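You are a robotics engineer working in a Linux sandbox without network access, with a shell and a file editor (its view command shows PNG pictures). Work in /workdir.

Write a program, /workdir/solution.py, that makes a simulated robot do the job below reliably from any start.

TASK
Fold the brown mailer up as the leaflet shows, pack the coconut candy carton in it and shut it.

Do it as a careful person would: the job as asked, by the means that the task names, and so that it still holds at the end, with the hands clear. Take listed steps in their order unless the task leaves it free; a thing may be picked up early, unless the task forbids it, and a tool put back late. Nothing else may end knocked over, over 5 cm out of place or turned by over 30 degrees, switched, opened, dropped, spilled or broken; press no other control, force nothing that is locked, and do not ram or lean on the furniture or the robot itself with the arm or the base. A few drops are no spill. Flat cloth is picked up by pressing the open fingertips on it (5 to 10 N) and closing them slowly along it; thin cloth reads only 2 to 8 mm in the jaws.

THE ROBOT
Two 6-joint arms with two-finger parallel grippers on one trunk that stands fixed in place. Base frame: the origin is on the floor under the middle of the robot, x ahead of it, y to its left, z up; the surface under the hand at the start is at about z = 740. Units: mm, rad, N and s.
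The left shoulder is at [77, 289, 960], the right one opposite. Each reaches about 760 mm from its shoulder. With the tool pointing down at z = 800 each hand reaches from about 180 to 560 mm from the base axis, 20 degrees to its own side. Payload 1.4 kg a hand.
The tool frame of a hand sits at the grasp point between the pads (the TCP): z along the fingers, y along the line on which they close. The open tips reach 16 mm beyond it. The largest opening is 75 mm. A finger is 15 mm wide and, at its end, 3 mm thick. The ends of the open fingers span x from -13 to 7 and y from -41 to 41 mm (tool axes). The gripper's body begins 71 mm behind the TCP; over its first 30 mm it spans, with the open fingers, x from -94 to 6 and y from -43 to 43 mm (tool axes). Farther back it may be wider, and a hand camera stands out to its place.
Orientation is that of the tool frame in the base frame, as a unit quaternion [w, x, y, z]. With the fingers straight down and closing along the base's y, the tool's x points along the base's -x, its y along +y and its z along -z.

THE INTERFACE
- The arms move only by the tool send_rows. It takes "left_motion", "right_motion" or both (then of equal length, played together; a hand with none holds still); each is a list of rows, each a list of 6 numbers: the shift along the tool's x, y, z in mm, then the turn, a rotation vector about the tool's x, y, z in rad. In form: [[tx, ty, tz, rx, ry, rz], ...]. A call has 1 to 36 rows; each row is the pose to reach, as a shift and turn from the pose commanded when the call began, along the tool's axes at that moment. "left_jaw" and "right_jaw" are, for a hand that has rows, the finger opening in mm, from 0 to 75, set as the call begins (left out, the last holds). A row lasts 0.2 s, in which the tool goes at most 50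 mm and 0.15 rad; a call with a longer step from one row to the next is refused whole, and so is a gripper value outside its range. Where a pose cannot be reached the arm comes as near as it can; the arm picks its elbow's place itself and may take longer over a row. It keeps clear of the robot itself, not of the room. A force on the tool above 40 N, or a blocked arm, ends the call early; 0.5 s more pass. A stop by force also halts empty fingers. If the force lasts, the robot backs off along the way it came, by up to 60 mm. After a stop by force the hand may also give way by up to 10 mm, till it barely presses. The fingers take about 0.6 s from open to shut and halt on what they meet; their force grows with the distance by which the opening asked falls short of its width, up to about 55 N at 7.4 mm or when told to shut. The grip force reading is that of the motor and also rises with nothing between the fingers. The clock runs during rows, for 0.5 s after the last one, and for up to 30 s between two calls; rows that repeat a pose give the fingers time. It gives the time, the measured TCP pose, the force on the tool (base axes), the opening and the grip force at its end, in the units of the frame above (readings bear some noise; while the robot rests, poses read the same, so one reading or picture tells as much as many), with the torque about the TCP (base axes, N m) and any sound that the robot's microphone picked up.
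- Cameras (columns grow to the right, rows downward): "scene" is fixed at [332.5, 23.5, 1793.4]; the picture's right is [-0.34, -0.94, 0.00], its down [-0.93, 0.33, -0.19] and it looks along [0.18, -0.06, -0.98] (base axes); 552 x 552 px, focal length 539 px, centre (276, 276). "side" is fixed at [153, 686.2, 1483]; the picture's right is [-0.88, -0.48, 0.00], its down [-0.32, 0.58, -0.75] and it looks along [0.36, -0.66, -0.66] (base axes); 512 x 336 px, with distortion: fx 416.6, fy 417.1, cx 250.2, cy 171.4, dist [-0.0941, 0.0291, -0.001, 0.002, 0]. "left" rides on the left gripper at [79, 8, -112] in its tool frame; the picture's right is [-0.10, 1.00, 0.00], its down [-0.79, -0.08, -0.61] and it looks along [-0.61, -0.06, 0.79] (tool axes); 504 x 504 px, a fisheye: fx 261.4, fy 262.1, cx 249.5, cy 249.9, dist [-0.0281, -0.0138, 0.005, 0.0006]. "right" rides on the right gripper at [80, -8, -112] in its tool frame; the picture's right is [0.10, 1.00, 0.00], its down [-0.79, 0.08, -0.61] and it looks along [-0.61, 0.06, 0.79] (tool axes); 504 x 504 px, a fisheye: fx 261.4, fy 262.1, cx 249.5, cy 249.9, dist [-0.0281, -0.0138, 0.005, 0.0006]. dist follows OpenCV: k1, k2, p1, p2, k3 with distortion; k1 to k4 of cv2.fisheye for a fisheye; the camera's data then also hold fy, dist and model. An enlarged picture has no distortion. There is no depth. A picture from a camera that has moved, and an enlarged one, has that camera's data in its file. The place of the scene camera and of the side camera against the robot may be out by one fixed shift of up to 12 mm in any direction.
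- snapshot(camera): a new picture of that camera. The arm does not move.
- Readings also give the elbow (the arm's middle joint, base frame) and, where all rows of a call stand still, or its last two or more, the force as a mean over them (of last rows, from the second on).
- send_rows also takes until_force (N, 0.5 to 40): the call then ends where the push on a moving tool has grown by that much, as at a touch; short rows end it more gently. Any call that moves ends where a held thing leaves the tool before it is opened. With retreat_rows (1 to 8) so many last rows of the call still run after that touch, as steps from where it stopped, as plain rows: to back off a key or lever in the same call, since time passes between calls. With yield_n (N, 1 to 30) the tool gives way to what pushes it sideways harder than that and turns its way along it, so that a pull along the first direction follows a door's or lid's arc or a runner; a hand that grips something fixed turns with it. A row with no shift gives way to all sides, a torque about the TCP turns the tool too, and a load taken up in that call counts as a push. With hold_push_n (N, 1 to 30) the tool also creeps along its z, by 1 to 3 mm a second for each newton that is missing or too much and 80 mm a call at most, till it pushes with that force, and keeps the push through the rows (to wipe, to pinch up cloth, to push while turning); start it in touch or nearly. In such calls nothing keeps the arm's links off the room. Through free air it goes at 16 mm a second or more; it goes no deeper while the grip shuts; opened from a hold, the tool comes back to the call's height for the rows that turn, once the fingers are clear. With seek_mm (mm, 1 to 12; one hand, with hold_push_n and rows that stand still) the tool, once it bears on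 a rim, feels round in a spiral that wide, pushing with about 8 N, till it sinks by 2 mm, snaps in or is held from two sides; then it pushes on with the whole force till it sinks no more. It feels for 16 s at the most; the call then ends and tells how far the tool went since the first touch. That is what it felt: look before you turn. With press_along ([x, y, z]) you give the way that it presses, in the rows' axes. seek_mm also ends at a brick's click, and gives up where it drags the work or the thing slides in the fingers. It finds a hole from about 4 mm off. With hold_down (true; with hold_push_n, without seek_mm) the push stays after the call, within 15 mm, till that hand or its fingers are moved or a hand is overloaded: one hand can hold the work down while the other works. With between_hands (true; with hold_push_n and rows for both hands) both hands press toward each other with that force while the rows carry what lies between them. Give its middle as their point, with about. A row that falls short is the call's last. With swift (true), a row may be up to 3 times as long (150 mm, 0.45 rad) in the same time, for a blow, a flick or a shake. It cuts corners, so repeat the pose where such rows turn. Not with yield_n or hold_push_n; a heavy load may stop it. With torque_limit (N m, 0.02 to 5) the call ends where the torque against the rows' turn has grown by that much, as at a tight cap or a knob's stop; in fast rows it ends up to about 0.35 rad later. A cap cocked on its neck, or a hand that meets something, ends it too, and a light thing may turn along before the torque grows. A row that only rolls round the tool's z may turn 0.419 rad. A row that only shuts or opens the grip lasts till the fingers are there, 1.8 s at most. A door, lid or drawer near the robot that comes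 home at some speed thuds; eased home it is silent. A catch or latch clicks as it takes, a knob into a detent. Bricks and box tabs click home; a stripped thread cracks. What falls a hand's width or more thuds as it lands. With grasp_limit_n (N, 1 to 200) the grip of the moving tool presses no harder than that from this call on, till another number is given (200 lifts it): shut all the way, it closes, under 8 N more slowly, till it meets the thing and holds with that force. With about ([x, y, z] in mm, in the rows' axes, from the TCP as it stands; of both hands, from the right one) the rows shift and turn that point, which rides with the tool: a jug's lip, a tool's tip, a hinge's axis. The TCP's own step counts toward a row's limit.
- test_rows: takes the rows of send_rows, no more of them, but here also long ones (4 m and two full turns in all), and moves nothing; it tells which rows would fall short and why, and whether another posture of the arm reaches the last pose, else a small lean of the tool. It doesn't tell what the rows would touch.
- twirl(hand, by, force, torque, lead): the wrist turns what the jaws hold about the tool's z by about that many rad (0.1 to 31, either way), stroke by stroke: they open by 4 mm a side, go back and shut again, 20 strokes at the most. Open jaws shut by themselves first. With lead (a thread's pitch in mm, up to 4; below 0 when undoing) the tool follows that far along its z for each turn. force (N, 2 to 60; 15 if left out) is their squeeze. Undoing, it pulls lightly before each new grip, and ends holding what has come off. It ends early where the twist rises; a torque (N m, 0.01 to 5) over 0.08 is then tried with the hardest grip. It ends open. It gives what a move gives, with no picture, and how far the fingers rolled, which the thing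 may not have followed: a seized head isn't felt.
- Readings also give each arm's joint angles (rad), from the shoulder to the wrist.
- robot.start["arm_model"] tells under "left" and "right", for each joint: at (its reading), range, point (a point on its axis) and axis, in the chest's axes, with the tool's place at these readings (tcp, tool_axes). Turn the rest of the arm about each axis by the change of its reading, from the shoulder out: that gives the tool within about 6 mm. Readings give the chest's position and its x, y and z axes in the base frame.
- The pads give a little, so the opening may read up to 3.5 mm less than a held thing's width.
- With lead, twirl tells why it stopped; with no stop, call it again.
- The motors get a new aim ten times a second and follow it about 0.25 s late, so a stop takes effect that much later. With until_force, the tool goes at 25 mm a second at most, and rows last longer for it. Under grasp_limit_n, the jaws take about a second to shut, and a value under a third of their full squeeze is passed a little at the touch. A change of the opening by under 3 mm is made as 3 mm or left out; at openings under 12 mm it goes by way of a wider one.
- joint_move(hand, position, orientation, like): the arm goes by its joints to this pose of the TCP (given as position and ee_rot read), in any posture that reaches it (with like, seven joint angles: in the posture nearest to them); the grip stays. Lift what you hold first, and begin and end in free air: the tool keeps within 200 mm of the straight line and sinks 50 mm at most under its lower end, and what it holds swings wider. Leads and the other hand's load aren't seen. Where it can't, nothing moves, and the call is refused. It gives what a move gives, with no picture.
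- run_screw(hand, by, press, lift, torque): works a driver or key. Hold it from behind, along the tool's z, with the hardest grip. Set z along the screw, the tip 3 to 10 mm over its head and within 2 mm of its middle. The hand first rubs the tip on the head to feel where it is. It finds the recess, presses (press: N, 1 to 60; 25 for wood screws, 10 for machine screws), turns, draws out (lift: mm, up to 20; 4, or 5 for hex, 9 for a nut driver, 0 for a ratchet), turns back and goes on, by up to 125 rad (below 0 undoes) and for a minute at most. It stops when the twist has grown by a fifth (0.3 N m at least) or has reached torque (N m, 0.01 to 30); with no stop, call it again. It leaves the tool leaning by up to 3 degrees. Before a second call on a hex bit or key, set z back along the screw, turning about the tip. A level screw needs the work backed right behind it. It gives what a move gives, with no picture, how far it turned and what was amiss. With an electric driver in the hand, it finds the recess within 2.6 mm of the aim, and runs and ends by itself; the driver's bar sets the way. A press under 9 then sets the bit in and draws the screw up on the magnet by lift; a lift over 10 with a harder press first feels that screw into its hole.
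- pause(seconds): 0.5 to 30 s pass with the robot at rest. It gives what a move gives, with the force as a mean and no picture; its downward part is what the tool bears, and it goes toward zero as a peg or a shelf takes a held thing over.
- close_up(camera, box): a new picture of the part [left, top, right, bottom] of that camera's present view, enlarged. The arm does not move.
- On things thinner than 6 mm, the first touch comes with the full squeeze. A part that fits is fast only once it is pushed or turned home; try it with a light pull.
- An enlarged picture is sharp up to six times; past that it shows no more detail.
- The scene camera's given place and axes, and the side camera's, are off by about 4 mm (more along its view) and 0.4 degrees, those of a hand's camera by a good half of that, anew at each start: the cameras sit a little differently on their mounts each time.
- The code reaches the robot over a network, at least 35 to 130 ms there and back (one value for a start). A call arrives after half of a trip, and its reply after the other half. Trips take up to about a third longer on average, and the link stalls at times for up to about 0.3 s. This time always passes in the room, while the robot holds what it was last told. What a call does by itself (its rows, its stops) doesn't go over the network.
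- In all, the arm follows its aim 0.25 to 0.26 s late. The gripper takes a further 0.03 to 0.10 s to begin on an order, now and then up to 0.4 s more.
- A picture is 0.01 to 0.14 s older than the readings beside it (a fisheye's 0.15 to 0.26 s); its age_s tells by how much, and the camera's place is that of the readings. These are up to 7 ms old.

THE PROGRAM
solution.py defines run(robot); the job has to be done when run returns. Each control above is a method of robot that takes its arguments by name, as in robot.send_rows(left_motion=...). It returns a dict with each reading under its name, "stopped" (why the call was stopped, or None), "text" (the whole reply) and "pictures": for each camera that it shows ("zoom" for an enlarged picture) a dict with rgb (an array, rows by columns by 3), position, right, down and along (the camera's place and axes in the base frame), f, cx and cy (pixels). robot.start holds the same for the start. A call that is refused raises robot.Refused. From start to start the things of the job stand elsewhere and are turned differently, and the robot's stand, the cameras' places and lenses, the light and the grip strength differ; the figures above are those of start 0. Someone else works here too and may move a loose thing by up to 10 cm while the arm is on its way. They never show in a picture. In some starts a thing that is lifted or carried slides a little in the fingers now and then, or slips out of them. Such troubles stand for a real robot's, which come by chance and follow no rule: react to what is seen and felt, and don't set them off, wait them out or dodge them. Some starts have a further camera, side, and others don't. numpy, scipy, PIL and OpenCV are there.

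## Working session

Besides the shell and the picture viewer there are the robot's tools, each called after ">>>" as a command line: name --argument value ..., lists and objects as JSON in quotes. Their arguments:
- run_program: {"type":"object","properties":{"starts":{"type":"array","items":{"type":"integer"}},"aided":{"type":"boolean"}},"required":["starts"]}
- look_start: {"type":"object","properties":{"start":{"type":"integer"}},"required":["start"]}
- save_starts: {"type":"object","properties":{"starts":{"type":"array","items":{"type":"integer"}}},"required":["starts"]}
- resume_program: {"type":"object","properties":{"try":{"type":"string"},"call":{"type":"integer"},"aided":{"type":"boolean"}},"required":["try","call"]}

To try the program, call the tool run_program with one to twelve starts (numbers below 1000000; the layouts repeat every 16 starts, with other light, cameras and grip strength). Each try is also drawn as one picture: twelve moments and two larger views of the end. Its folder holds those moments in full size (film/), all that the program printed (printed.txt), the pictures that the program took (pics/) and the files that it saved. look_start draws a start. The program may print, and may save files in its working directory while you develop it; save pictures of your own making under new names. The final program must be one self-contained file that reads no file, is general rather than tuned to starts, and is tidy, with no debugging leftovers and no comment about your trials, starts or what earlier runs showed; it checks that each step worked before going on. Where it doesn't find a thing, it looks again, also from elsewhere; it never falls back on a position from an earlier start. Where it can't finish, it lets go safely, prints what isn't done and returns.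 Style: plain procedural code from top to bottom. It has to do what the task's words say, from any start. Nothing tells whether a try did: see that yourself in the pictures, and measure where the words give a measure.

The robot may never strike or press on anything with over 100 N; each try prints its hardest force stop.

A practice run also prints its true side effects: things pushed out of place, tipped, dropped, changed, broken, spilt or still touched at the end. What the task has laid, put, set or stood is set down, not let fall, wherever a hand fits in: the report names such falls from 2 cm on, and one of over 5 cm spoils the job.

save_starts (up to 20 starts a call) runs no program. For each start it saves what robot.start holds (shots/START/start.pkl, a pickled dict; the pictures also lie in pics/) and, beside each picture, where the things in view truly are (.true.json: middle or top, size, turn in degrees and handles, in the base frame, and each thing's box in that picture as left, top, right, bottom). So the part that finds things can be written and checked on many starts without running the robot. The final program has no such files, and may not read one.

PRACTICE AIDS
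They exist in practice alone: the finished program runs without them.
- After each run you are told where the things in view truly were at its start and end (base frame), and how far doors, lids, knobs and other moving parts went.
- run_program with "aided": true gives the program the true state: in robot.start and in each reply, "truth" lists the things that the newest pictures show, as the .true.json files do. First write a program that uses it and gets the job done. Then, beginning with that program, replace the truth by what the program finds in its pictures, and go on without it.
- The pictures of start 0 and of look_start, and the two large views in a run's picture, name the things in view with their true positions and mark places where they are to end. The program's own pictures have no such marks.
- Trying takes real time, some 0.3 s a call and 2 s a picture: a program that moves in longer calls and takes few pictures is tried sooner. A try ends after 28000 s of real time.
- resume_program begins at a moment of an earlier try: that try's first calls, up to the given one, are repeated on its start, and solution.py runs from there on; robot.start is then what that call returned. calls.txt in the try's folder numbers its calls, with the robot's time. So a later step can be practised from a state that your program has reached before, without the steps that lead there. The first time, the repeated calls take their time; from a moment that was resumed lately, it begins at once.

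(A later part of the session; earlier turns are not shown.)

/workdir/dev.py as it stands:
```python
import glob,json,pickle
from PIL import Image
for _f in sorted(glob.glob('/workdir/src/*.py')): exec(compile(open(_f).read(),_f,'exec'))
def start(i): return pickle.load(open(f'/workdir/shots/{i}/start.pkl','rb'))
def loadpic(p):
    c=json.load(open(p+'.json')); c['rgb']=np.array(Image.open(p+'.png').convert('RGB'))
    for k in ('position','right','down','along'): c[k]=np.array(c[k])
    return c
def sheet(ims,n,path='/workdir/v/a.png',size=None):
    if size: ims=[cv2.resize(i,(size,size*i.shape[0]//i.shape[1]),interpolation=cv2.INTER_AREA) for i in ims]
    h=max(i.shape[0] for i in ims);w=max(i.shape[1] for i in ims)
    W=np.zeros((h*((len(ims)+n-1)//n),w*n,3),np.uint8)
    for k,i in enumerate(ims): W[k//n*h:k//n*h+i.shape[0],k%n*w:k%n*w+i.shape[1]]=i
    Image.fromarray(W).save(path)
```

```bash
cd /workdir && wc -l src/*.py && cat mk.sh && cat dry2.py
```

```text
  171 src/10_base.py
  207 src/20_move.py
   63 src/25_blank.py
  152 src/30_see.py
  133 src/35_find.py
  152 src/37_mailer.py
  116 src/40_calib.py
  171 src/50_carton.py
   86 src/55_place.py
  260 src/60_fold.py
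  165 src/65_walls.py
  131 src/70_shut.py
   92 src/80_run.py
   86 src/90_dev.py
 1985 total
#!/bin/bash
# mk.sh [resume.pkl [stop stage]]
cd /workdir; cat src/*.py > solution.py
if [ -n "$1" ] && [ "$1" != "-" ]; then echo "RESUME='/workdir/runs/$1'" >> solution.py; else echo "RESUME=None" >> solution.py; fi
echo "STOP=${2:-99}" >> solution.py
python -m pyflakes solution.py 2>/dev/null | grep -v "imported but\|redefinition"; python -c "import ast;ast.parse(open('solution.py').read())"
from geo import *
import dev,geo,sys
d,t,n,st=pickle.load(open('/workdir/runs/051_start10/s4.pkl','rb')); S.update(d)
class R:
    start=st;n=0
    class Refused(Exception): pass
    def pause(s,**k): return S['reply']
    def snapshot(s,**k): return S['reply']
S.update(robot=R(),clicks=0,adrift=set(),locked=set(),holder=None); S['way back']=[]; S['reply']=dict(S['reply'])
cur={h:S['aim'][h].copy() for h in HANDS}; V='-v' in sys.argv
def caller():
    f=sys._getframe(2); out=[]
    while f and f.f_code.co_name!='<module>':
        if f.f_code.co_name not in('glide','work','swing','glide_both','send'): out.append('%s:%d'%(f.f_code.co_name,f.f_lineno))
        f=f.f_back
    return '<'.join(out[:2])
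paths={}
_wl=dev.with_lead
def wl(h,path,pushes): paths[h]=list(path); return _wl(h,path,pushes)
def send(commands,jaws=None,**o):
    S['robot'].n+=1; who=caller()
    for h,j in (jaws or {}).items():
        if j==0 and ('grip_front' in who or 'fold_tuck' in who): j=2.4
        if j==0 and 'grip_carton' in who: j=51
        if j==0 and 'roll_side' in who: j=11
        S['reply'][h+'_finger_gap']=j
    N=max(len(c) for c in commands.values()); bad={}
    for i in range(N):
        for h in commands:
            cur[h]=paths[h][min(i,len(paths[h])-1)]
            c=commands[h][min(i,len(commands[h])-1)]; T,p,_=chain(S['arm'][h],c); P=np.vstack([p[3:5],carry(T,(79,0,-112))])
            m=P[np.abs(P[:,1])<200,0]
            if len(m) and m.min()<200: bad[h+' trunk']=min(bad.get(h+' trunk',(999,)),(round(m.min()),))
        A={h:arm_points(h,cur[h],S['reply'][h+'_finger_gap']) for h in HANDS}
        if np.linalg.norm(tip_pose(S['arm']['left'],cur['left'])[:3,3]-tip_pose(S['arm']['right'],cur['right'])[:3,3])<330:
            b=between({k:v[::3] for k,v in A['left'].items()},{k:v[::3] for k,v in A['right'].items()})[0]
            if b[0]<18: bad['arms']=min(bad.get('arms',(99,)),b)
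        for h in commands:
            free=not any(k in who for k in('push_over','fold_ear:','raise_side','roll_side','move_box','fold_tuck','lower_lid','fold_wing','slide_blank'))
            r=to_panels({k:v[::2] for k,v in A[h].items() if k!='finger'},S['box'],S['folds']) if free or '-a' in sys.argv else []
            if r and r[0][0]<8: bad[h+' panel']=min(bad.get(h+' panel',(99,)),r[0])
            if free and any(k in who for k in('inspect','step_aside','carry_carton','pick_carton','back_out')):
                r=to_panels({'finger':A[h]['finger']},S['box'],S['folds'])
                if r and r[0][0]<4: bad[h+' finger']=min(bad.get(h+' finger',(99,)),r[0])
            tb=min((round(float(Q[:,2].min()-S['table'])),k) for k,Q in A[h].items() if k!='finger')
            if tb[0]<10: bad[h+' table']=min(bad.get(h+' table',(99,)),tb)
    for h in commands: S['reply'][h+'_joint angles']=np.insert(S['aim'][h],2,0)
    if bad or V: print(S['robot'].n,who,N,bad)
RES={'front':[29,86],'back':[0,60,84],'ear':[88],'outer':[49],'wing':[99],'tuck':[66]}
def see(hand,*worked):
    who=caller()
    for n in worked:
        k=n.split()[-1]
        if 'stand_side' in who and len(worked)>1 or 'lock_side' in who or 'shut_lid' in who: continue
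        if 'fold_front' in who and S['folds']['front']>20 and not STATE.get('ff'): STATE['ff']=1; continue
        if k in RES: S['folds'][n]=RES[k].pop(0) if len(RES[k])>1 else RES[k][0]
    if 'lock_side' in who and 'back' not in S['locked']: S['folds']['back']=85
    if 'fold_ears' in who: S['folds']['back']=71
    if 'fold_tuck' in who and worked: S['folds']['lid']=-9
STATE={}
def fc(p,m,h): return S['box']@flat_pose(15 if not STATE.get('c') and not STATE.update(c=1) else 0,0,0,0) if h==120 else flat_pose(355,-430,0,S['table'])
def nt(*a):
    if 'short' in a[0]: print('   ',caller(),*a)
dev.__dict__.update(send=send,with_lead=wl,see_mailer=see,note=nt,log=print,checkpoint=lambda n:0,look=lambda c:0,look_closer=lambda *a:0,find_carton=fc,settle=lambda *a:0,jump=lambda h,q:take_stock(h,q),FLEX=0)
if __name__=='__main__':
  if '-far' in sys.argv: S['edge']=365; S['box']=blank_goal()
  for step,*a in [(loosen_front,),(fold_back,),(fold_front,),(fold_ears,'right'),(fold_ears,'left'),(stand_side,'left'),(stand_side,'right'),(lock_side,'right'),(lock_side,'left'),(pack_carton,),(fold_tuck,),(fold_wing,'right'),(fold_wing,'left'),(shut_lid,),(step_aside,*HANDS)]:
    print('##',step.__name__,a,S['robot'].n); step(*a)
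```

```bash
cd /workdir && cat src/10_base.py src/20_move.py
```

```text
import re

import cv2
import numpy as np
from scipy import ndimage
from scipy.optimize import least_squares
from scipy.spatial.transform import Rotation

HANDS = ("left", "right")
SIDE = {"left": 1, "right": -1}
OTHER = {"left": "right", "right": "left"}
JOINTS = [0, 1, 3, 4, 5, 6]
TIP = 16.0
UP = np.array([0, 0, 1.0])
S = {}


class Failed(Exception):
    """A step that did not work."""


class Stopped(Failed):
    """A step that was cut short, with the hands still at the work."""


# ---------------------------------------------------------------- geometry

def frame(p=(0, 0, 0), R=None):
    T = np.eye(4)
    T[:3, 3] = p
    if R is not None:
        T[:3, :3] = R
    return T


def turn(v):
    v = np.asarray(v, float)
    a = np.sqrt(v @ v)
    if a < 1e-12:
        return np.eye(3)
    x, y, z = v / a
    K = np.array([[0, -z, y], [z, 0, -x], [-y, x, 0]])
    return np.eye(3) + np.sin(a) * K + (1 - np.cos(a)) * K @ K


def unturn(R):
    v = 0.5 * np.array([R[2, 1] - R[1, 2], R[0, 2] - R[2, 0], R[1, 0] - R[0, 1]])
    s, c = np.sqrt(v @ v), 0.5 * (R[0, 0] + R[1, 1] + R[2, 2] - 1)
    if c < -0.9:
        return Rotation.from_matrix(R).as_rotvec()
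    return v if s < 1e-9 else v * np.arctan2(s, c) / s


def about(axis, degrees):
    return turn(np.radians(degrees) * np.eye(3)["xyz".index(axis)])


def carry(T, points):
    return np.asarray(points, float) @ T[:3, :3].T + T[:3, 3]


def inverse(T):
    return frame(-T[:3, :3].T @ T[:3, 3], T[:3, :3].T)


def raised(T, mm):
    return frame(T[:3, 3] + mm * UP, T[:3, :3])


def blend(A, B, s):
    return frame(A[:3, 3] + (B[:3, 3] - A[:3, 3]) * s, A[:3, :3] @ turn(unturn(A[:3, :3].T @ B[:3, :3]) * s))


def apart(A, B):
    return np.linalg.norm(B[:3, 3] - A[:3, 3]), np.linalg.norm(unturn(A[:3, :3].T @ B[:3, :3]))


def flat_pose(x, y, yaw, z):
    return frame((x, y, z), about("z", yaw))


def yaw_of(T):
    return np.degrees(np.arctan2(T[1, 0], T[0, 0]))


def wrap(degrees):
    return (degrees + 180) % 360 - 180


def heading(degrees):
    return np.array([np.cos(np.radians(degrees)), np.sin(np.radians(degrees)), 0])


def attitude(toward, lean, camera):
    """The tool's axes when its wrist leans that many degrees toward one heading, with its camera toward another."""
    z = -np.sin(np.radians(lean)) * heading(toward) - np.cos(np.radians(lean)) * UP
    x = turn(np.radians(lean) * heading(toward + 90)) @ heading(camera)
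    return np.array([x, np.cross(z, x), z]).T


# ---------------------------------------------------------------- arm model

def make_arm(start, hand):
    m = start["arm_model"][hand]
    chest = np.array(start["chest position"])
    axes = np.array(m["axis"])[JOINTS]
    return {"at": np.array(m["at"])[JOINTS], "range": np.array(m["range"])[JOINTS],
            "point": np.array(m["point"])[JOINTS] + chest, "axis": axes / np.linalg.norm(axes, axis=1)[:, None],
            "tool": frame(np.array(m["tcp"]) + chest, Rotation.from_matrix(np.array(m["tool_axes"]).T).as_matrix()),
            "offset": np.zeros(6), "sag": np.zeros(3), "foot": np.eye(4), "tip": frame((0, 0, TIP)),
            "camera": inverse(read_pose(start, hand) @ frame((0, 0, TIP))) @ camera_pose(start["pictures"][hand])}


def chain(arm, q):
    """The tool's pose, and the joints' points and axes, at these joint angles."""
    R, p, points, axes = np.eye(3), np.zeros(3), [], []
    for point, axis, angle in zip(arm["point"], arm["axis"], q - arm["at"]):
        points.append(R @ point + p)
        axes.append(R @ axis)
        R = R @ turn(axis * angle)
        p = points[-1] - R @ point
    return frame(p, R) @ arm["tool"], np.array(points), np.array(axes)


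def jacobian(point, points, axes):
    return np.vstack([np.cross(axes, point - points).T, axes.T])


def weight_torques(arm, q):
    """What the arm's own weight asks of each joint, in N m."""
    T, points, axes = chain(arm, q)
    masses = [(1, 1.4, (points[1] + points[2]) / 2), (2, 1.0, (points[2] + points[3]) / 2),
              (3, 0.45, (points[3] + points[4]) / 2), (4, 1.0, carry(T, (-44, 0, -120)))]
    out = np.zeros(6)
    for last, kg, at in masses:
        d = (at - points[1:last + 1]) * kg * 0.00981
        out[1:last + 1] += d[:, 0] * axes[1:last + 1, 1] - d[:, 1] * axes[1:last + 1, 0]
    return out


def bend(arm, q):
    """How far the links stand from what the motors read."""
    return arm["offset"] + weight_torques(arm, q) * arm["sag"][[0, 0, 1, 2, 2, 2]]


def tip_pose(arm, q):
    """Where the fingertips truly are at these motor readings."""
    return arm["foot"] @ chain(arm, q + bend(arm, q))[0] @ arm["tip"]


def solve_arm(arm, T, q):
    """Motor angles that bring the fingertips to T; the place counts for more than the attitude."""
    q = np.array(q, float)
    low, high = arm["range"][:, 0] + 0.06, arm["range"][:, 1] - 0.06
    low[2] = 0.3
    T = inverse(arm["foot"]) @ T
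    for _ in range(40):
        F, points, axes = chain(arm, q + bend(arm, q))
        F = F @ arm["tip"]
        at = F[:3, 3]
        miss = np.r_[T[:3, 3] - at, 25 * unturn(T[:3, :3] @ F[:3, :3].T)]
        J = jacobian(at, points, axes) * np.array([1, 1, 1, 25, 25, 25])[:, None]
        pull = J.T @ miss
        J[:, ((q <= low) & (pull < 0)) | ((q >= high) & (pull > 0))] = 0
        step = np.linalg.solve(J.T @ J + np.eye(6), J.T @ miss)
        new = np.clip(q + step * min(1, 0.3 / (np.abs(step).max() + 1e-9)), low, high)
        done = np.abs(new - q).max() < 2e-4
        q = new
        if done:
            break
    return q, np.linalg.norm(miss[:3]), np.degrees(np.linalg.norm(miss[3:]) / 25)


# ---------------------------------------------------------------- moving
# The joints are springs with friction, so each command runs ahead of its aim by what friction and load will take.

STIFFNESS = np.array([80, 80, 80, 10, 10, 10.0])
STICK = np.radians([0.33, 0.28, 0.33, 0.66, 0.7, 0.72])
STICK_UNDER_LOAD = np.radians([0.12, 0.122, 0.125, 0.5, 0.9, 0.7])
DROOP = np.radians([0, 0.15, 0.1, 0, 0, 0])
LONGEST_LEAD = 108
NO_PUSH = np.zeros(3)


def angles(hand):
    return np.array(S["reply"][hand + "_joint angles"])[JOINTS]


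def tip(hand):
    return tip_pose(S["arm"][hand], angles(hand))


def aim(hand):
    return tip_pose(S["arm"][hand], S["aim"][hand])


def read_pose(reply, hand):
    w, x, y, z = reply[hand + "_ee_rot"]
    return frame(reply[hand + "_position"], Rotation.from_quat([x, y, z, w]).as_matrix())


def rest(seconds=0.5):
    S["reply"] = S["robot"].pause(seconds=seconds)


def take_stock(hand, q):
    """Start anew from a command of these motor angles."""
    S["sent"][hand], S["aim"][hand] = chain(S["arm"][hand], q)[0], np.array(q)
    S["lead"][hand], S["trim"][hand], S["push"][hand] = np.zeros(6), np.zeros(6), NO_PUSH


def jump(hand, q):
    """Go by the joints to these angles, in free air; afterwards the commanded pose is known exactly."""
    T = chain(S["arm"][hand], q)[0]
    x, y, z, w = Rotation.from_matrix(T[:3, :3]).as_quat()
    S["reply"] = S["robot"].joint_move(hand=hand, position=[float(v) for v in T[:3, 3]],
                                       orientation=[float(v) for v in (w, x, y, z)],
                                       like=[float(v) for v in np.insert(q, 2, 0)])
    take_stock(hand, q)
    S["adrift"].discard(hand)


def send(commands, jaws=None, **options):
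    """Play lists of commanded motor angles, one list for each hand that moves."""
    count = max(len(c) for c in commands.values())
    poses = {h: [chain(S["arm"][h], c[min(i, len(c) - 1)])[0] for i in range(count)] for h, c in commands.items()}
    rows = {h: [] for h in poses}
    for i in range(count):
        before = {h: poses[h][i - 1] if i else S["sent"][h] for h in poses}
        parts = max(int(max(d / 48, a / 0.145)) + 1 for d, a in (apart(before[h], poses[h][i]) for h in poses))
        for h in poses:
            rows[h] += [blend(before[h], poses[h][i], (k + 1) / parts) for k in range(parts)]
    first, total, restarts = 0, len(next(iter(rows.values()))), 0
    while first < total:
        call = dict(options)
        for h in rows:
            steps = [inverse(S["sent"][h]) @ T for T in rows[h][first:first + 36]]
            call[h + "_motion"] = [[float(v) for v in np.r_[T[:3, 3], unturn(T[:3, :3])]] for T in steps]
            S["sent"][h] = rows[h][first:first + 36][-1]
            if jaws and h in jaws:
                call[h + "_jaw"] = float(jaws[h])
        S["reply"] = S["robot"].send_rows(**call)
        stopped = S["reply"]["stopped"] or ""
        S["clicks"] += len(re.findall("click", S["reply"]["text"].partition("heard:")[2].split("\n")[0]))
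        if "left the tool" in stopped and restarts < 4:
            # Springy board that brushes both fingers counts as held: go on from the row that was cut short.
            first, restarts = first + int(re.search(r"row (\d+)", stopped).group(1)) - 1, restarts + 1
            note("  restart", stopped)
            for h in rows:
                S["sent"][h] = read_pose(S["reply"], h)
            for h in rows:
                rows[h][first:first] = [blend(S["sent"][h], rows[h][first], s) for s in (0.34, 0.67)]
            total += 2
            S["adrift"] |= set(rows)
        elif stopped or "out of reach" in S["reply"]["text"]:
            for h in rows:
                take_stock(h, angles(h))
            note(S["reply"]["text"].split("out of reach")[-1][:150] if not stopped else "")
            raise Stopped("a move ended early: " + (stopped or "out of reach"))
        else:
            first += 36


def with_lead(hand, path, pushes):
    """Commands that run ahead of a path of motor angles by the joints' friction and by the wanted pushes (N)."""
    arm, before, out = S["arm"][hand], S["aim"][hand], []
    lead, trim = S["lead"][hand], S["trim"][hand]
    for q, push in zip(path, pushes):
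        lead = np.clip(lead + (q - before) / np.radians(0.1), -1, 1)
        trim = trim * np.exp(-np.abs(q - before) / np.radians(8))
        T, points, axes = chain(arm, q)
        J = jacobian(carry(T, (0, 0, TIP)), points, axes)[:3]
        load = J.T @ push / 1000
        load /= max(1, np.linalg.norm(J @ (load / STIFFNESS)) / LONGEST_LEAD)
        friction = STICK + STICK_UNDER_LOAD * np.abs(load - weight_torques(arm, q))
        command = q - DROOP + trim + lead * friction + load / STIFFNESS
        out.append(np.clip(command, arm["range"][:, 0] + 0.01, arm["range"][:, 1] - 0.01))
        before = q
    S["aim"][hand], S["lead"][hand], S["trim"][hand], S["push"][hand] = before, lead, trim, pushes[-1]
    return out


def course(hand, stations, mm=40, degrees=8):
    """Motor angles and pushes along straight lines through fingertip poses; a station is a pose, or a pose and a push."""
    arm, q, path, pushes = S["arm"][hand], S["aim"][hand], [], []
    A, before = aim(hand), S["push"][hand]
    for station in stations:
        B, push = station if isinstance(station, tuple) else (station, NO_PUSH)
        d, a = apart(A, B)
        n = max(1, int(np.ceil(max(d / mm, np.degrees(a) / degrees, np.linalg.norm(push - before) / 6) - 0.01)))
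        for k in range(1, n + 1):
            q, miss, twist = solve_arm(arm, blend(A, B, k / n), q)
            if miss > 4 or twist > 12:
                raise Stopped(f"the {hand} hand cannot reach {blend(A, B, k / n)[:3, 3].round()}")
            path.append(q)
            pushes.append(before + (push - before) * k / n)
        if miss > 1 or twist > 3:
            note("  short", hand, round(miss, 1), round(twist, 1), np.degrees(q).round())
        A, before = B, push
    return path, pushes


def glide(hand, *stations, mm=40, degrees=8, jaw=None, **options):
    send({hand: with_lead(hand, *course(hand, stations, mm, degrees))}, None if jaw is None else {hand: jaw}, **options)


def clearance(T):
    """How high the lowest part of an open hand is above the table."""
    fingers = FINGER_BALLS + (0, 37, 0, 0)
    balls = np.vstack([HAND_BALLS, CAMERA_BALLS, fingers, fingers * (1, -1, 1, 1)])
    return (carry(T, balls[:, :3])[:, 2] - balls[:, 3]).min() - S["table"]


def arch(hand, goal, count):
    """Even steps of the joints toward a goal, lifted where the hand would dip on the way."""
    path = np.linspace(S["aim"][hand], goal, count + 1)
    poses = [tip_pose(S["arm"][hand], q) for q in path]
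    heights = np.array([clearance(T) for T in poses])
    lifts = np.linspace(heights[0], heights[-1], count + 1) - heights
    return [solve_arm(S["arm"][hand], raised(T, lift), q)[0] if lift > 1 else q for q, T, lift in zip(path, poses, lifts)][1:]


def swing(jaw=None, **goals):
    """Go by the joints to these angles, given for one hand or both, in free air."""
    if any(q is None for q in goals.values()):
        raise Stopped("a hand cannot reach its place")
    count = int(max(np.abs(q - S["aim"][h]).max() for h, q in goals.items()) / 0.11) + 1
    send({h: with_lead(h, arch(h, q, count), [NO_PUSH] * count) for h, q in goals.items()},
         None if jaw is None else dict.fromkeys(goals, jaw))


def toward_shoulder(hand, p):
    d = S["arm"][hand]["point"][0] - p
    return np.degrees(np.arctan2(d[1], d[0]))


def posture(hand, T, elbow=35):
    """Motor angles that reach T with the elbow bent, and with the wrist and the camera clear of the trunk, or None."""
    arm = S["arm"][hand]
    q, miss, twist = solve_arm(arm, T, np.radians([-SIDE[hand] * wrap(toward_shoulder(hand, T[:3, 3]) + 180), 40, 95, 35, 90, 0]))
    parts = np.vstack([chain(arm, q)[1][3:5], (T @ arm["camera"])[:3, 3]])
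    clear = np.all((parts[:, 0] > 200) | (np.abs(parts[:, 1]) > 250))
    return q if miss < 1 and twist < 2 and q[2] > np.radians(elbow) and clear else None


def aside(hand):
    return posture(hand, frame((270, SIDE[hand] * 400, S["table"] + 210), attitude(180, 5, 180)))


def step_aside(*hands):
    swing(75, **{h: aside(h) for h in hands})


def glide_both(stations, jaws=None):
    courses = {h: course(h, s) for h, s in stations.items()}
    send({h: with_lead(h, *c) for h, c in courses.items()}, jaws)


def work(hand, *stations, mm=40):
    """Move one hand while the other, which holds the work down, answers its level pushes."""
    path, pushes = course(hand, stations, mm)
    holder = OTHER[hand]
    answers = [S["push"][holder] * UP - 0.6 * push * (1, 1, 0) for push in pushes]
    send({hand: with_lead(hand, path, pushes), holder: with_lead(holder, [S["aim"][holder]] * len(path), answers)})


def settle(hand, mm=1.2):
    """In free air, bring the fingertips onto their aim with the three big joints."""
    arm, goal = S["arm"][hand], aim(hand)[:3, 3]
    for _ in range(3):
        miss = goal - tip(hand)[:3, 3]
        if np.linalg.norm(miss) < mm:
            return
        T, points, axes = chain(arm, angles(hand))
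        step = np.linalg.solve(jacobian(carry(T, (0, 0, TIP)), points, axes)[:3, :3], miss)
        S["trim"][hand][:3] += 0.85 * step
        S["lead"][hand][:3] = np.where(np.abs(step) > np.radians(0.1), 0.85 * np.sign(step), S["lead"][hand][:3])
        send({hand: with_lead(hand, [S["aim"][hand]], [S["push"][hand]])})
```

```bash
cd /workdir && cat src/60_fold.py
```

```text
# ---------------------------------------------------------------- handling the mailer

FLEX = 0.42


def on_box(p, R):
    return S["box"] @ frame(p, R)


def box_push(force):
    return S["box"][:3, :3] @ np.asarray(force, float)


def tip_on_box(hand):
    return (inverse(S["box"]) @ tip(hand))[:3, 3]


def felt(hand):
    """Where the fingertips are in the mailer's frame while they push: the links bend more than the motors read."""
    return carry(inverse(S["box"]), tip(hand)[:3, 3] - FLEX * S["push"][hand])


def press_on(hand, T, newtons):
    """Come down on the board from a little above it, and keep it pressed to the table."""
    glide(hand, raised(T, 7), mm=25)
    settle(hand, 2)
    glide(hand, T, (T, -newtons * UP), mm=4)


def let_up(hand, mm=15):
    T = aim(hand)
    glide(hand, T, raised(T, mm), mm=20)


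def swung(name, degrees):
    return panel_poses(np.eye(4), {**S["folds"], name: degrees})[name]


def about_crease(name, p):
    """The distance of a point in the mailer's frame from a panel's crease, and its angle round that crease."""
    _, (x, y), (u, v), _ = PANELS[name]
    p = carry(inverse(swung(name, 0)), p)
    out, up = (p[0] - x) * u + (p[1] - y) * v, p[2] - BOARD / 2
    return np.hypot(out, up), np.degrees(np.arctan2(up, out))


def pry_front(lean, preload, top):
    """Lift the front wall off the table with a finger's pad that bears on its edge. Tells whether it came along."""
    R, down, spot, out = attitude(-90, lean, 180), -4 * UP, np.array([-25, -116, BOARD / 2]), heading(-90)
    gap = 5.2 / np.sin(np.radians(lean))
    corner = -gap / 2 * np.cos(np.radians(lean)) * out + 1.9 * UP

    def edge(degrees, off=0):
        return on_box(carry(swung("front", degrees), spot + off * out) + corner, R)

    def lifted(degrees, share=1):
        force = 5.3 * min(1, degrees / 12) * UP - preload * out
        return edge(degrees), share * box_push(swung("front", degrees)[:3, :3] @ force)

    glide("right", raised(edge(0, 25), 50), raised(edge(0, 9), 15), raised(edge(0, 7), 5), jaw=gap)
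    settle("right", 1.5)
    work("right", edge(0, 7), (edge(0, 7), down), *[(edge(0), down - box_push(n * out)) for n in (3, preload + 1)], mm=4)
    note("edge %d" % lean, "right")
    work("right", *[lifted(a) for a in np.arange(0, top + 1, 3)])
    for more in (3, 6, 9):
        if about_crease("front", felt("right") - corner)[1] < 19:
            work("right", lifted(top + more))
    rest(2)
    reached = about_crease("front", felt("right") - corner)[1]
    note("pried %.0f %.0f" % about_crease("front", felt("right") - corner), "right")
    work("right", lifted(0.8 * top, 0.7), lifted(0.6 * top, 0.4), edge(0.4 * top), edge(0.4 * top, 14))
    glide("right", raised(edge(0.4 * top, 30), 50))
    return 17.5 < reached < top + 20


def push_over(hand, name, spot, lean, first, last):
    """Push a flap round its crease with the fingertips on its outer face, and hold it there till the crease has set."""
    out = np.degrees(np.arctan2(*PANELS[name][2][::-1]))
    length, behind = about_crease(name, (*spot, -3))

    def station(degrees, force):
        T = swung(name, degrees)
        return on_box(carry(T, (*spot, -3)), attitude(out, lean(degrees), 180)), box_push(force * T[:3, 2])

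    def resisting(degrees):
        return np.interp(degrees, [60, 100, 130, 148], [0.26, 0.18, 0.2, 0.45]) / length * 1000

    steps = np.linspace(first, last - 3, int((last - first) / 8) + 2)
    work(hand, *[station(a, resisting(a) * min(1, (a - first) / (20 + first / 3))) for a in steps])
    force, goal = resisting(last - 3), last - 3
    for _ in range(6):
        now = about_crease(name, felt(hand))[1] - behind
        note("pushed %.1f %.1f" % (now, force), hand)
        if now > last - 1.5:
            break
        force += 0.3 * np.radians(goal - now) * length
        goal = last
        work(hand, station(last, force))
    rest(4)
    note("held %.1f" % (about_crease(name, felt(hand))[1] - behind), hand)
    work(hand, *[station(last * s, min(force, resisting(130)) * max(0, s - 0.6) * 2.5) for s in (0.9, 0.8, 0.7, 0.6, 0.59 - 15 / length / np.radians(last))])


def sided(hand, toward, lean, camera):
    """An attitude given for the right hand, mirrored for the left."""
    return attitude(toward, lean, camera) if hand == "right" else attitude(180 - toward, lean, 180 - camera)


def on_side(hand, x, y, z):
    return np.array([-SIDE[hand] * x, y, z])


def grip_front(hand):
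    T = on_box(on_side(hand, 45, -59, 30), sided(hand, 0, 30, 0))
    over = frame(T[:3, 3] + box_push((0, -np.tan(np.radians(90 - S["folds"]["front"])) * 45, 0)), T[:3, :3])
    glide(hand, raised(over, 50), jaw=45)
    glide(hand, over, mm=20)
    settle(hand, 2)
    glide(hand, T, T, T, T, jaw=0, grasp_limit_n=200)
    note("grip %.1f" % S["reply"][hand + "_finger_gap"], hand)
    if not 1 < S["reply"][hand + "_finger_gap"] < 5:
        raise Stopped("the front wall is not in the fingers")
    S["holder"], S["folds"]["front"] = hand, 90


def fold_ear(hand, wall, last):
    name = f"{hand} {wall} ear"
    spot, attitudes = {"back": ((128, 77, -5), [(0, -5, 60, -95), (60, -5, 62, -95), (95, -15, 62, -105), (150, -40, 57, -130)]),
                       "front": ((128, -81, -5), [(0, -25, 40, -25), (60, -10, 40, -10), (150, 0, 40, 0)])}[wall]
    spot, attitudes = on_side(hand, *spot), np.array(attitudes)
    length, behind = about_crease(name, carry(swung(name, 0), spot))

    def station(degrees, force=0):
        T = swung(name, degrees)
        R = sided(hand, *[np.interp(degrees, attitudes[:, 0], column) for column in attitudes.T[1:]])
        return on_box(carry(T, spot), R), box_push(force * T[:3, 2])

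    first = S["folds"][name] - 22
    A = station(first)[0]
    glide(hand, frame(A[:3, 3] + box_push(on_side(hand, 45, -10, 65)), A[:3, :3]), frame(A[:3, 3] + box_push(on_side(hand, 35, 0, 20)), A[:3, :3]), A, jaw=0)
    settle(hand, 2)
    note("behind", hand)
    work(hand, *[station(a, np.interp(a - first, [15, 35, 150], [0, 2.3, 1.4])) for a in np.linspace(first, last, 16)[1:]])
    note("pushed %.0f %.1f" % (about_crease(name, felt(hand))[0], about_crease(name, felt(hand))[1] - behind), hand)
    rest(4)
    note("held", hand)
    work(hand, *[station(a) for a in np.linspace(last, 0.59 * last - 25, 6)[1:]])
    A = aim(hand)
    glide(hand, frame(A[:3, 3] + box_push(on_side(hand, 60, 0, 70)), A[:3, :3]))


def raise_side(hand):
    holder, name = OTHER[hand], hand + " outer"
    H, pivot = aim(holder), S["box"] @ frame(on_side(hand, -93, 0, 0))
    tilted = raised(pivot @ frame(R=about("y", 6.5 * SIDE[hand])) @ inverse(pivot) @ H, 4)
    R = sided(hand, -15, 60, -105)
    glide(hand, on_box(on_side(hand, 245, -10, 70), R), on_box(on_side(hand, 235, -10, 14), R), jaw=0)
    glide(holder, H, tilted, tilted)
    settle(hand, 2)
    note("tilted", holder)
    glide(hand, on_box(on_side(hand, 195, 0, 13), R), mm=15)
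    glide(holder, H, H, (H, -12 * UP), mm=3, degrees=2)
    note("under", hand)

    def station(degrees, force):
        T = swung(name, degrees)
        R = sided(hand, -15, np.interp(degrees, [20, 90], [60, 40]), -105)
        return on_box(carry(T, on_side(hand, 190, 0, -3)), R), box_push(force * T[:3, 2])

    work(hand, *[station(a, 2) for a in np.linspace(14, 96, 12)])
    rest(4)
    note("held", hand)
    work(hand, *[station(a, 0) for a in np.linspace(90, 40, 5)])
    glide(hand, on_box(on_side(hand, 220, -10, 90), sided(hand, -15, 45, -105)))


def roll_side(hand):
    """Roll the inner wall over and pinch both walls together. Tells whether they lay as close as the slots hold them."""
    R = sided(hand, -90, 25, -90)

    def station(x, z, fx=0, fz=0, gap=58):
        return on_box(on_side(hand, x + gap / 2, 0, z), R), box_push(on_side(hand, fx, 0, fz))

    glide(hand, station(195, 120), station(185, 85), jaw=58)
    settle(hand, 2)
    arc = [station(90 - 38 * np.sin(u) + 4 * np.cos(u), 60 + 38 * np.cos(u) + 3 * np.sin(u), -2.5 * np.cos(u), -4 * np.sin(u))
           for u in np.radians([20, 45, 70, 90])]
    work(hand, station(150, 88, -1), station(125, 95, -2), station(98, 100, -2.5), *arc, mm=12)
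    note("roll", hand)
    work(hand, station(52, 48, 1, -4), mm=6)
    note("down", hand)
    glide(hand, station(55, 38, 1, -3, 45), station(55, 26, 1, -2, 45), jaw=45, mm=6)
    tilted = about("y", 9 * SIDE[hand]) @ R

    def astride(x, z, force):
        return on_box(on_side(hand, x, 0, z), tilted), -force * UP

    glide(hand, *[astride(81, 20, 1)] * 3, jaw=30)
    note("astride", hand)
    glide(hand, *[astride(*v) for v in ((86, 20, 2), (89, 20, 6), (90, 19, 12), (90, 18, 18), (90, 17, 22), (90, 17, 22),
                                        (90, 17, 22), (90, 16, 24))], jaw=0, grasp_limit_n=36)
    note("pinch %.1f %.1f" % (S["reply"][hand + "_finger_gap"], S["reply"][hand + "_grip_force"]), hand)
    caught = 8 < S["reply"][hand + "_finger_gap"] < 13.5
    glide(hand, astride(90, 21, 6))
    glide(hand, *[astride(90, 21, 3)] * 3, astride(88, 80, 0), jaw=40, grasp_limit_n=200)
    note("open", hand)
    return caught


def seat_side(hand):
    def station(z, force=0):
        return on_box(on_side(hand, 80, 0, z), sided(hand, -10, 55, -100)), -force * UP

    glide(hand, raised(aim(hand), 15), station(95), station(75), jaw=0)
    settle(hand, 1.5)
    glide(hand, station(63), station(63, 24), station(63, 24), mm=4)
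    note("seated", hand)
    glide(hand, station(63), station(95))


def let_go():
    hand, S["holder"] = S["holder"], None
    if hand:
        T = aim(hand)
        glide(hand, T, T, T, raised(T, 70), jaw=45)
        inspect(hand)


def inspect(hand, *worked, out=215, high=160):
    """Bring the open hand beside the mailer, from where its camera sees all of it, and look."""
    x, y, z = S["box"][:3, 3]
    T = frame((np.clip(x - 70, 330, 430), y + SIDE[hand] * out, z + high), attitude(SIDE[hand] * 120, 46, SIDE[hand] * 130))
    glide(hand, T, jaw=75)
    if hand in S["adrift"]:
        jump(hand, S["aim"][hand])
    see_mailer(hand, *worked)


def move_box(hand, goal):
    start, held = S["box"], inverse(S["box"]) @ aim(hand)
    glide(hand, *[blend(start, goal, s) @ held for s in np.linspace(0, 1, int(np.degrees(apart(start, goal)[1]) / 5) + 2)[1:]])
    S["box"] = goal


def stand_lid(hand):
    R = sided(hand, -10, 60, -100)

    def station(degrees, out=0, force=0):
        return on_box(carry(swung("back", degrees), on_side(hand, 108 + out, 172, -4)), R), box_push((0, -force, 0))

    first = S["folds"]["back"] - 10
    glide(hand, raised(station(first + 15, 75)[0], 25), station(first, 50), station(first), jaw=0)
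    glide(hand, station(first + 10, 0, 0.3), station(94, 0, 0.8), mm=10)
    glide(hand, station(70), station(70, 50), raised(station(90, 80)[0], 25))


def shifted(T, hand, x, y, z):
    return frame(T[:3, 3] + box_push(on_side(hand, x, y, z)), T[:3, :3])
```

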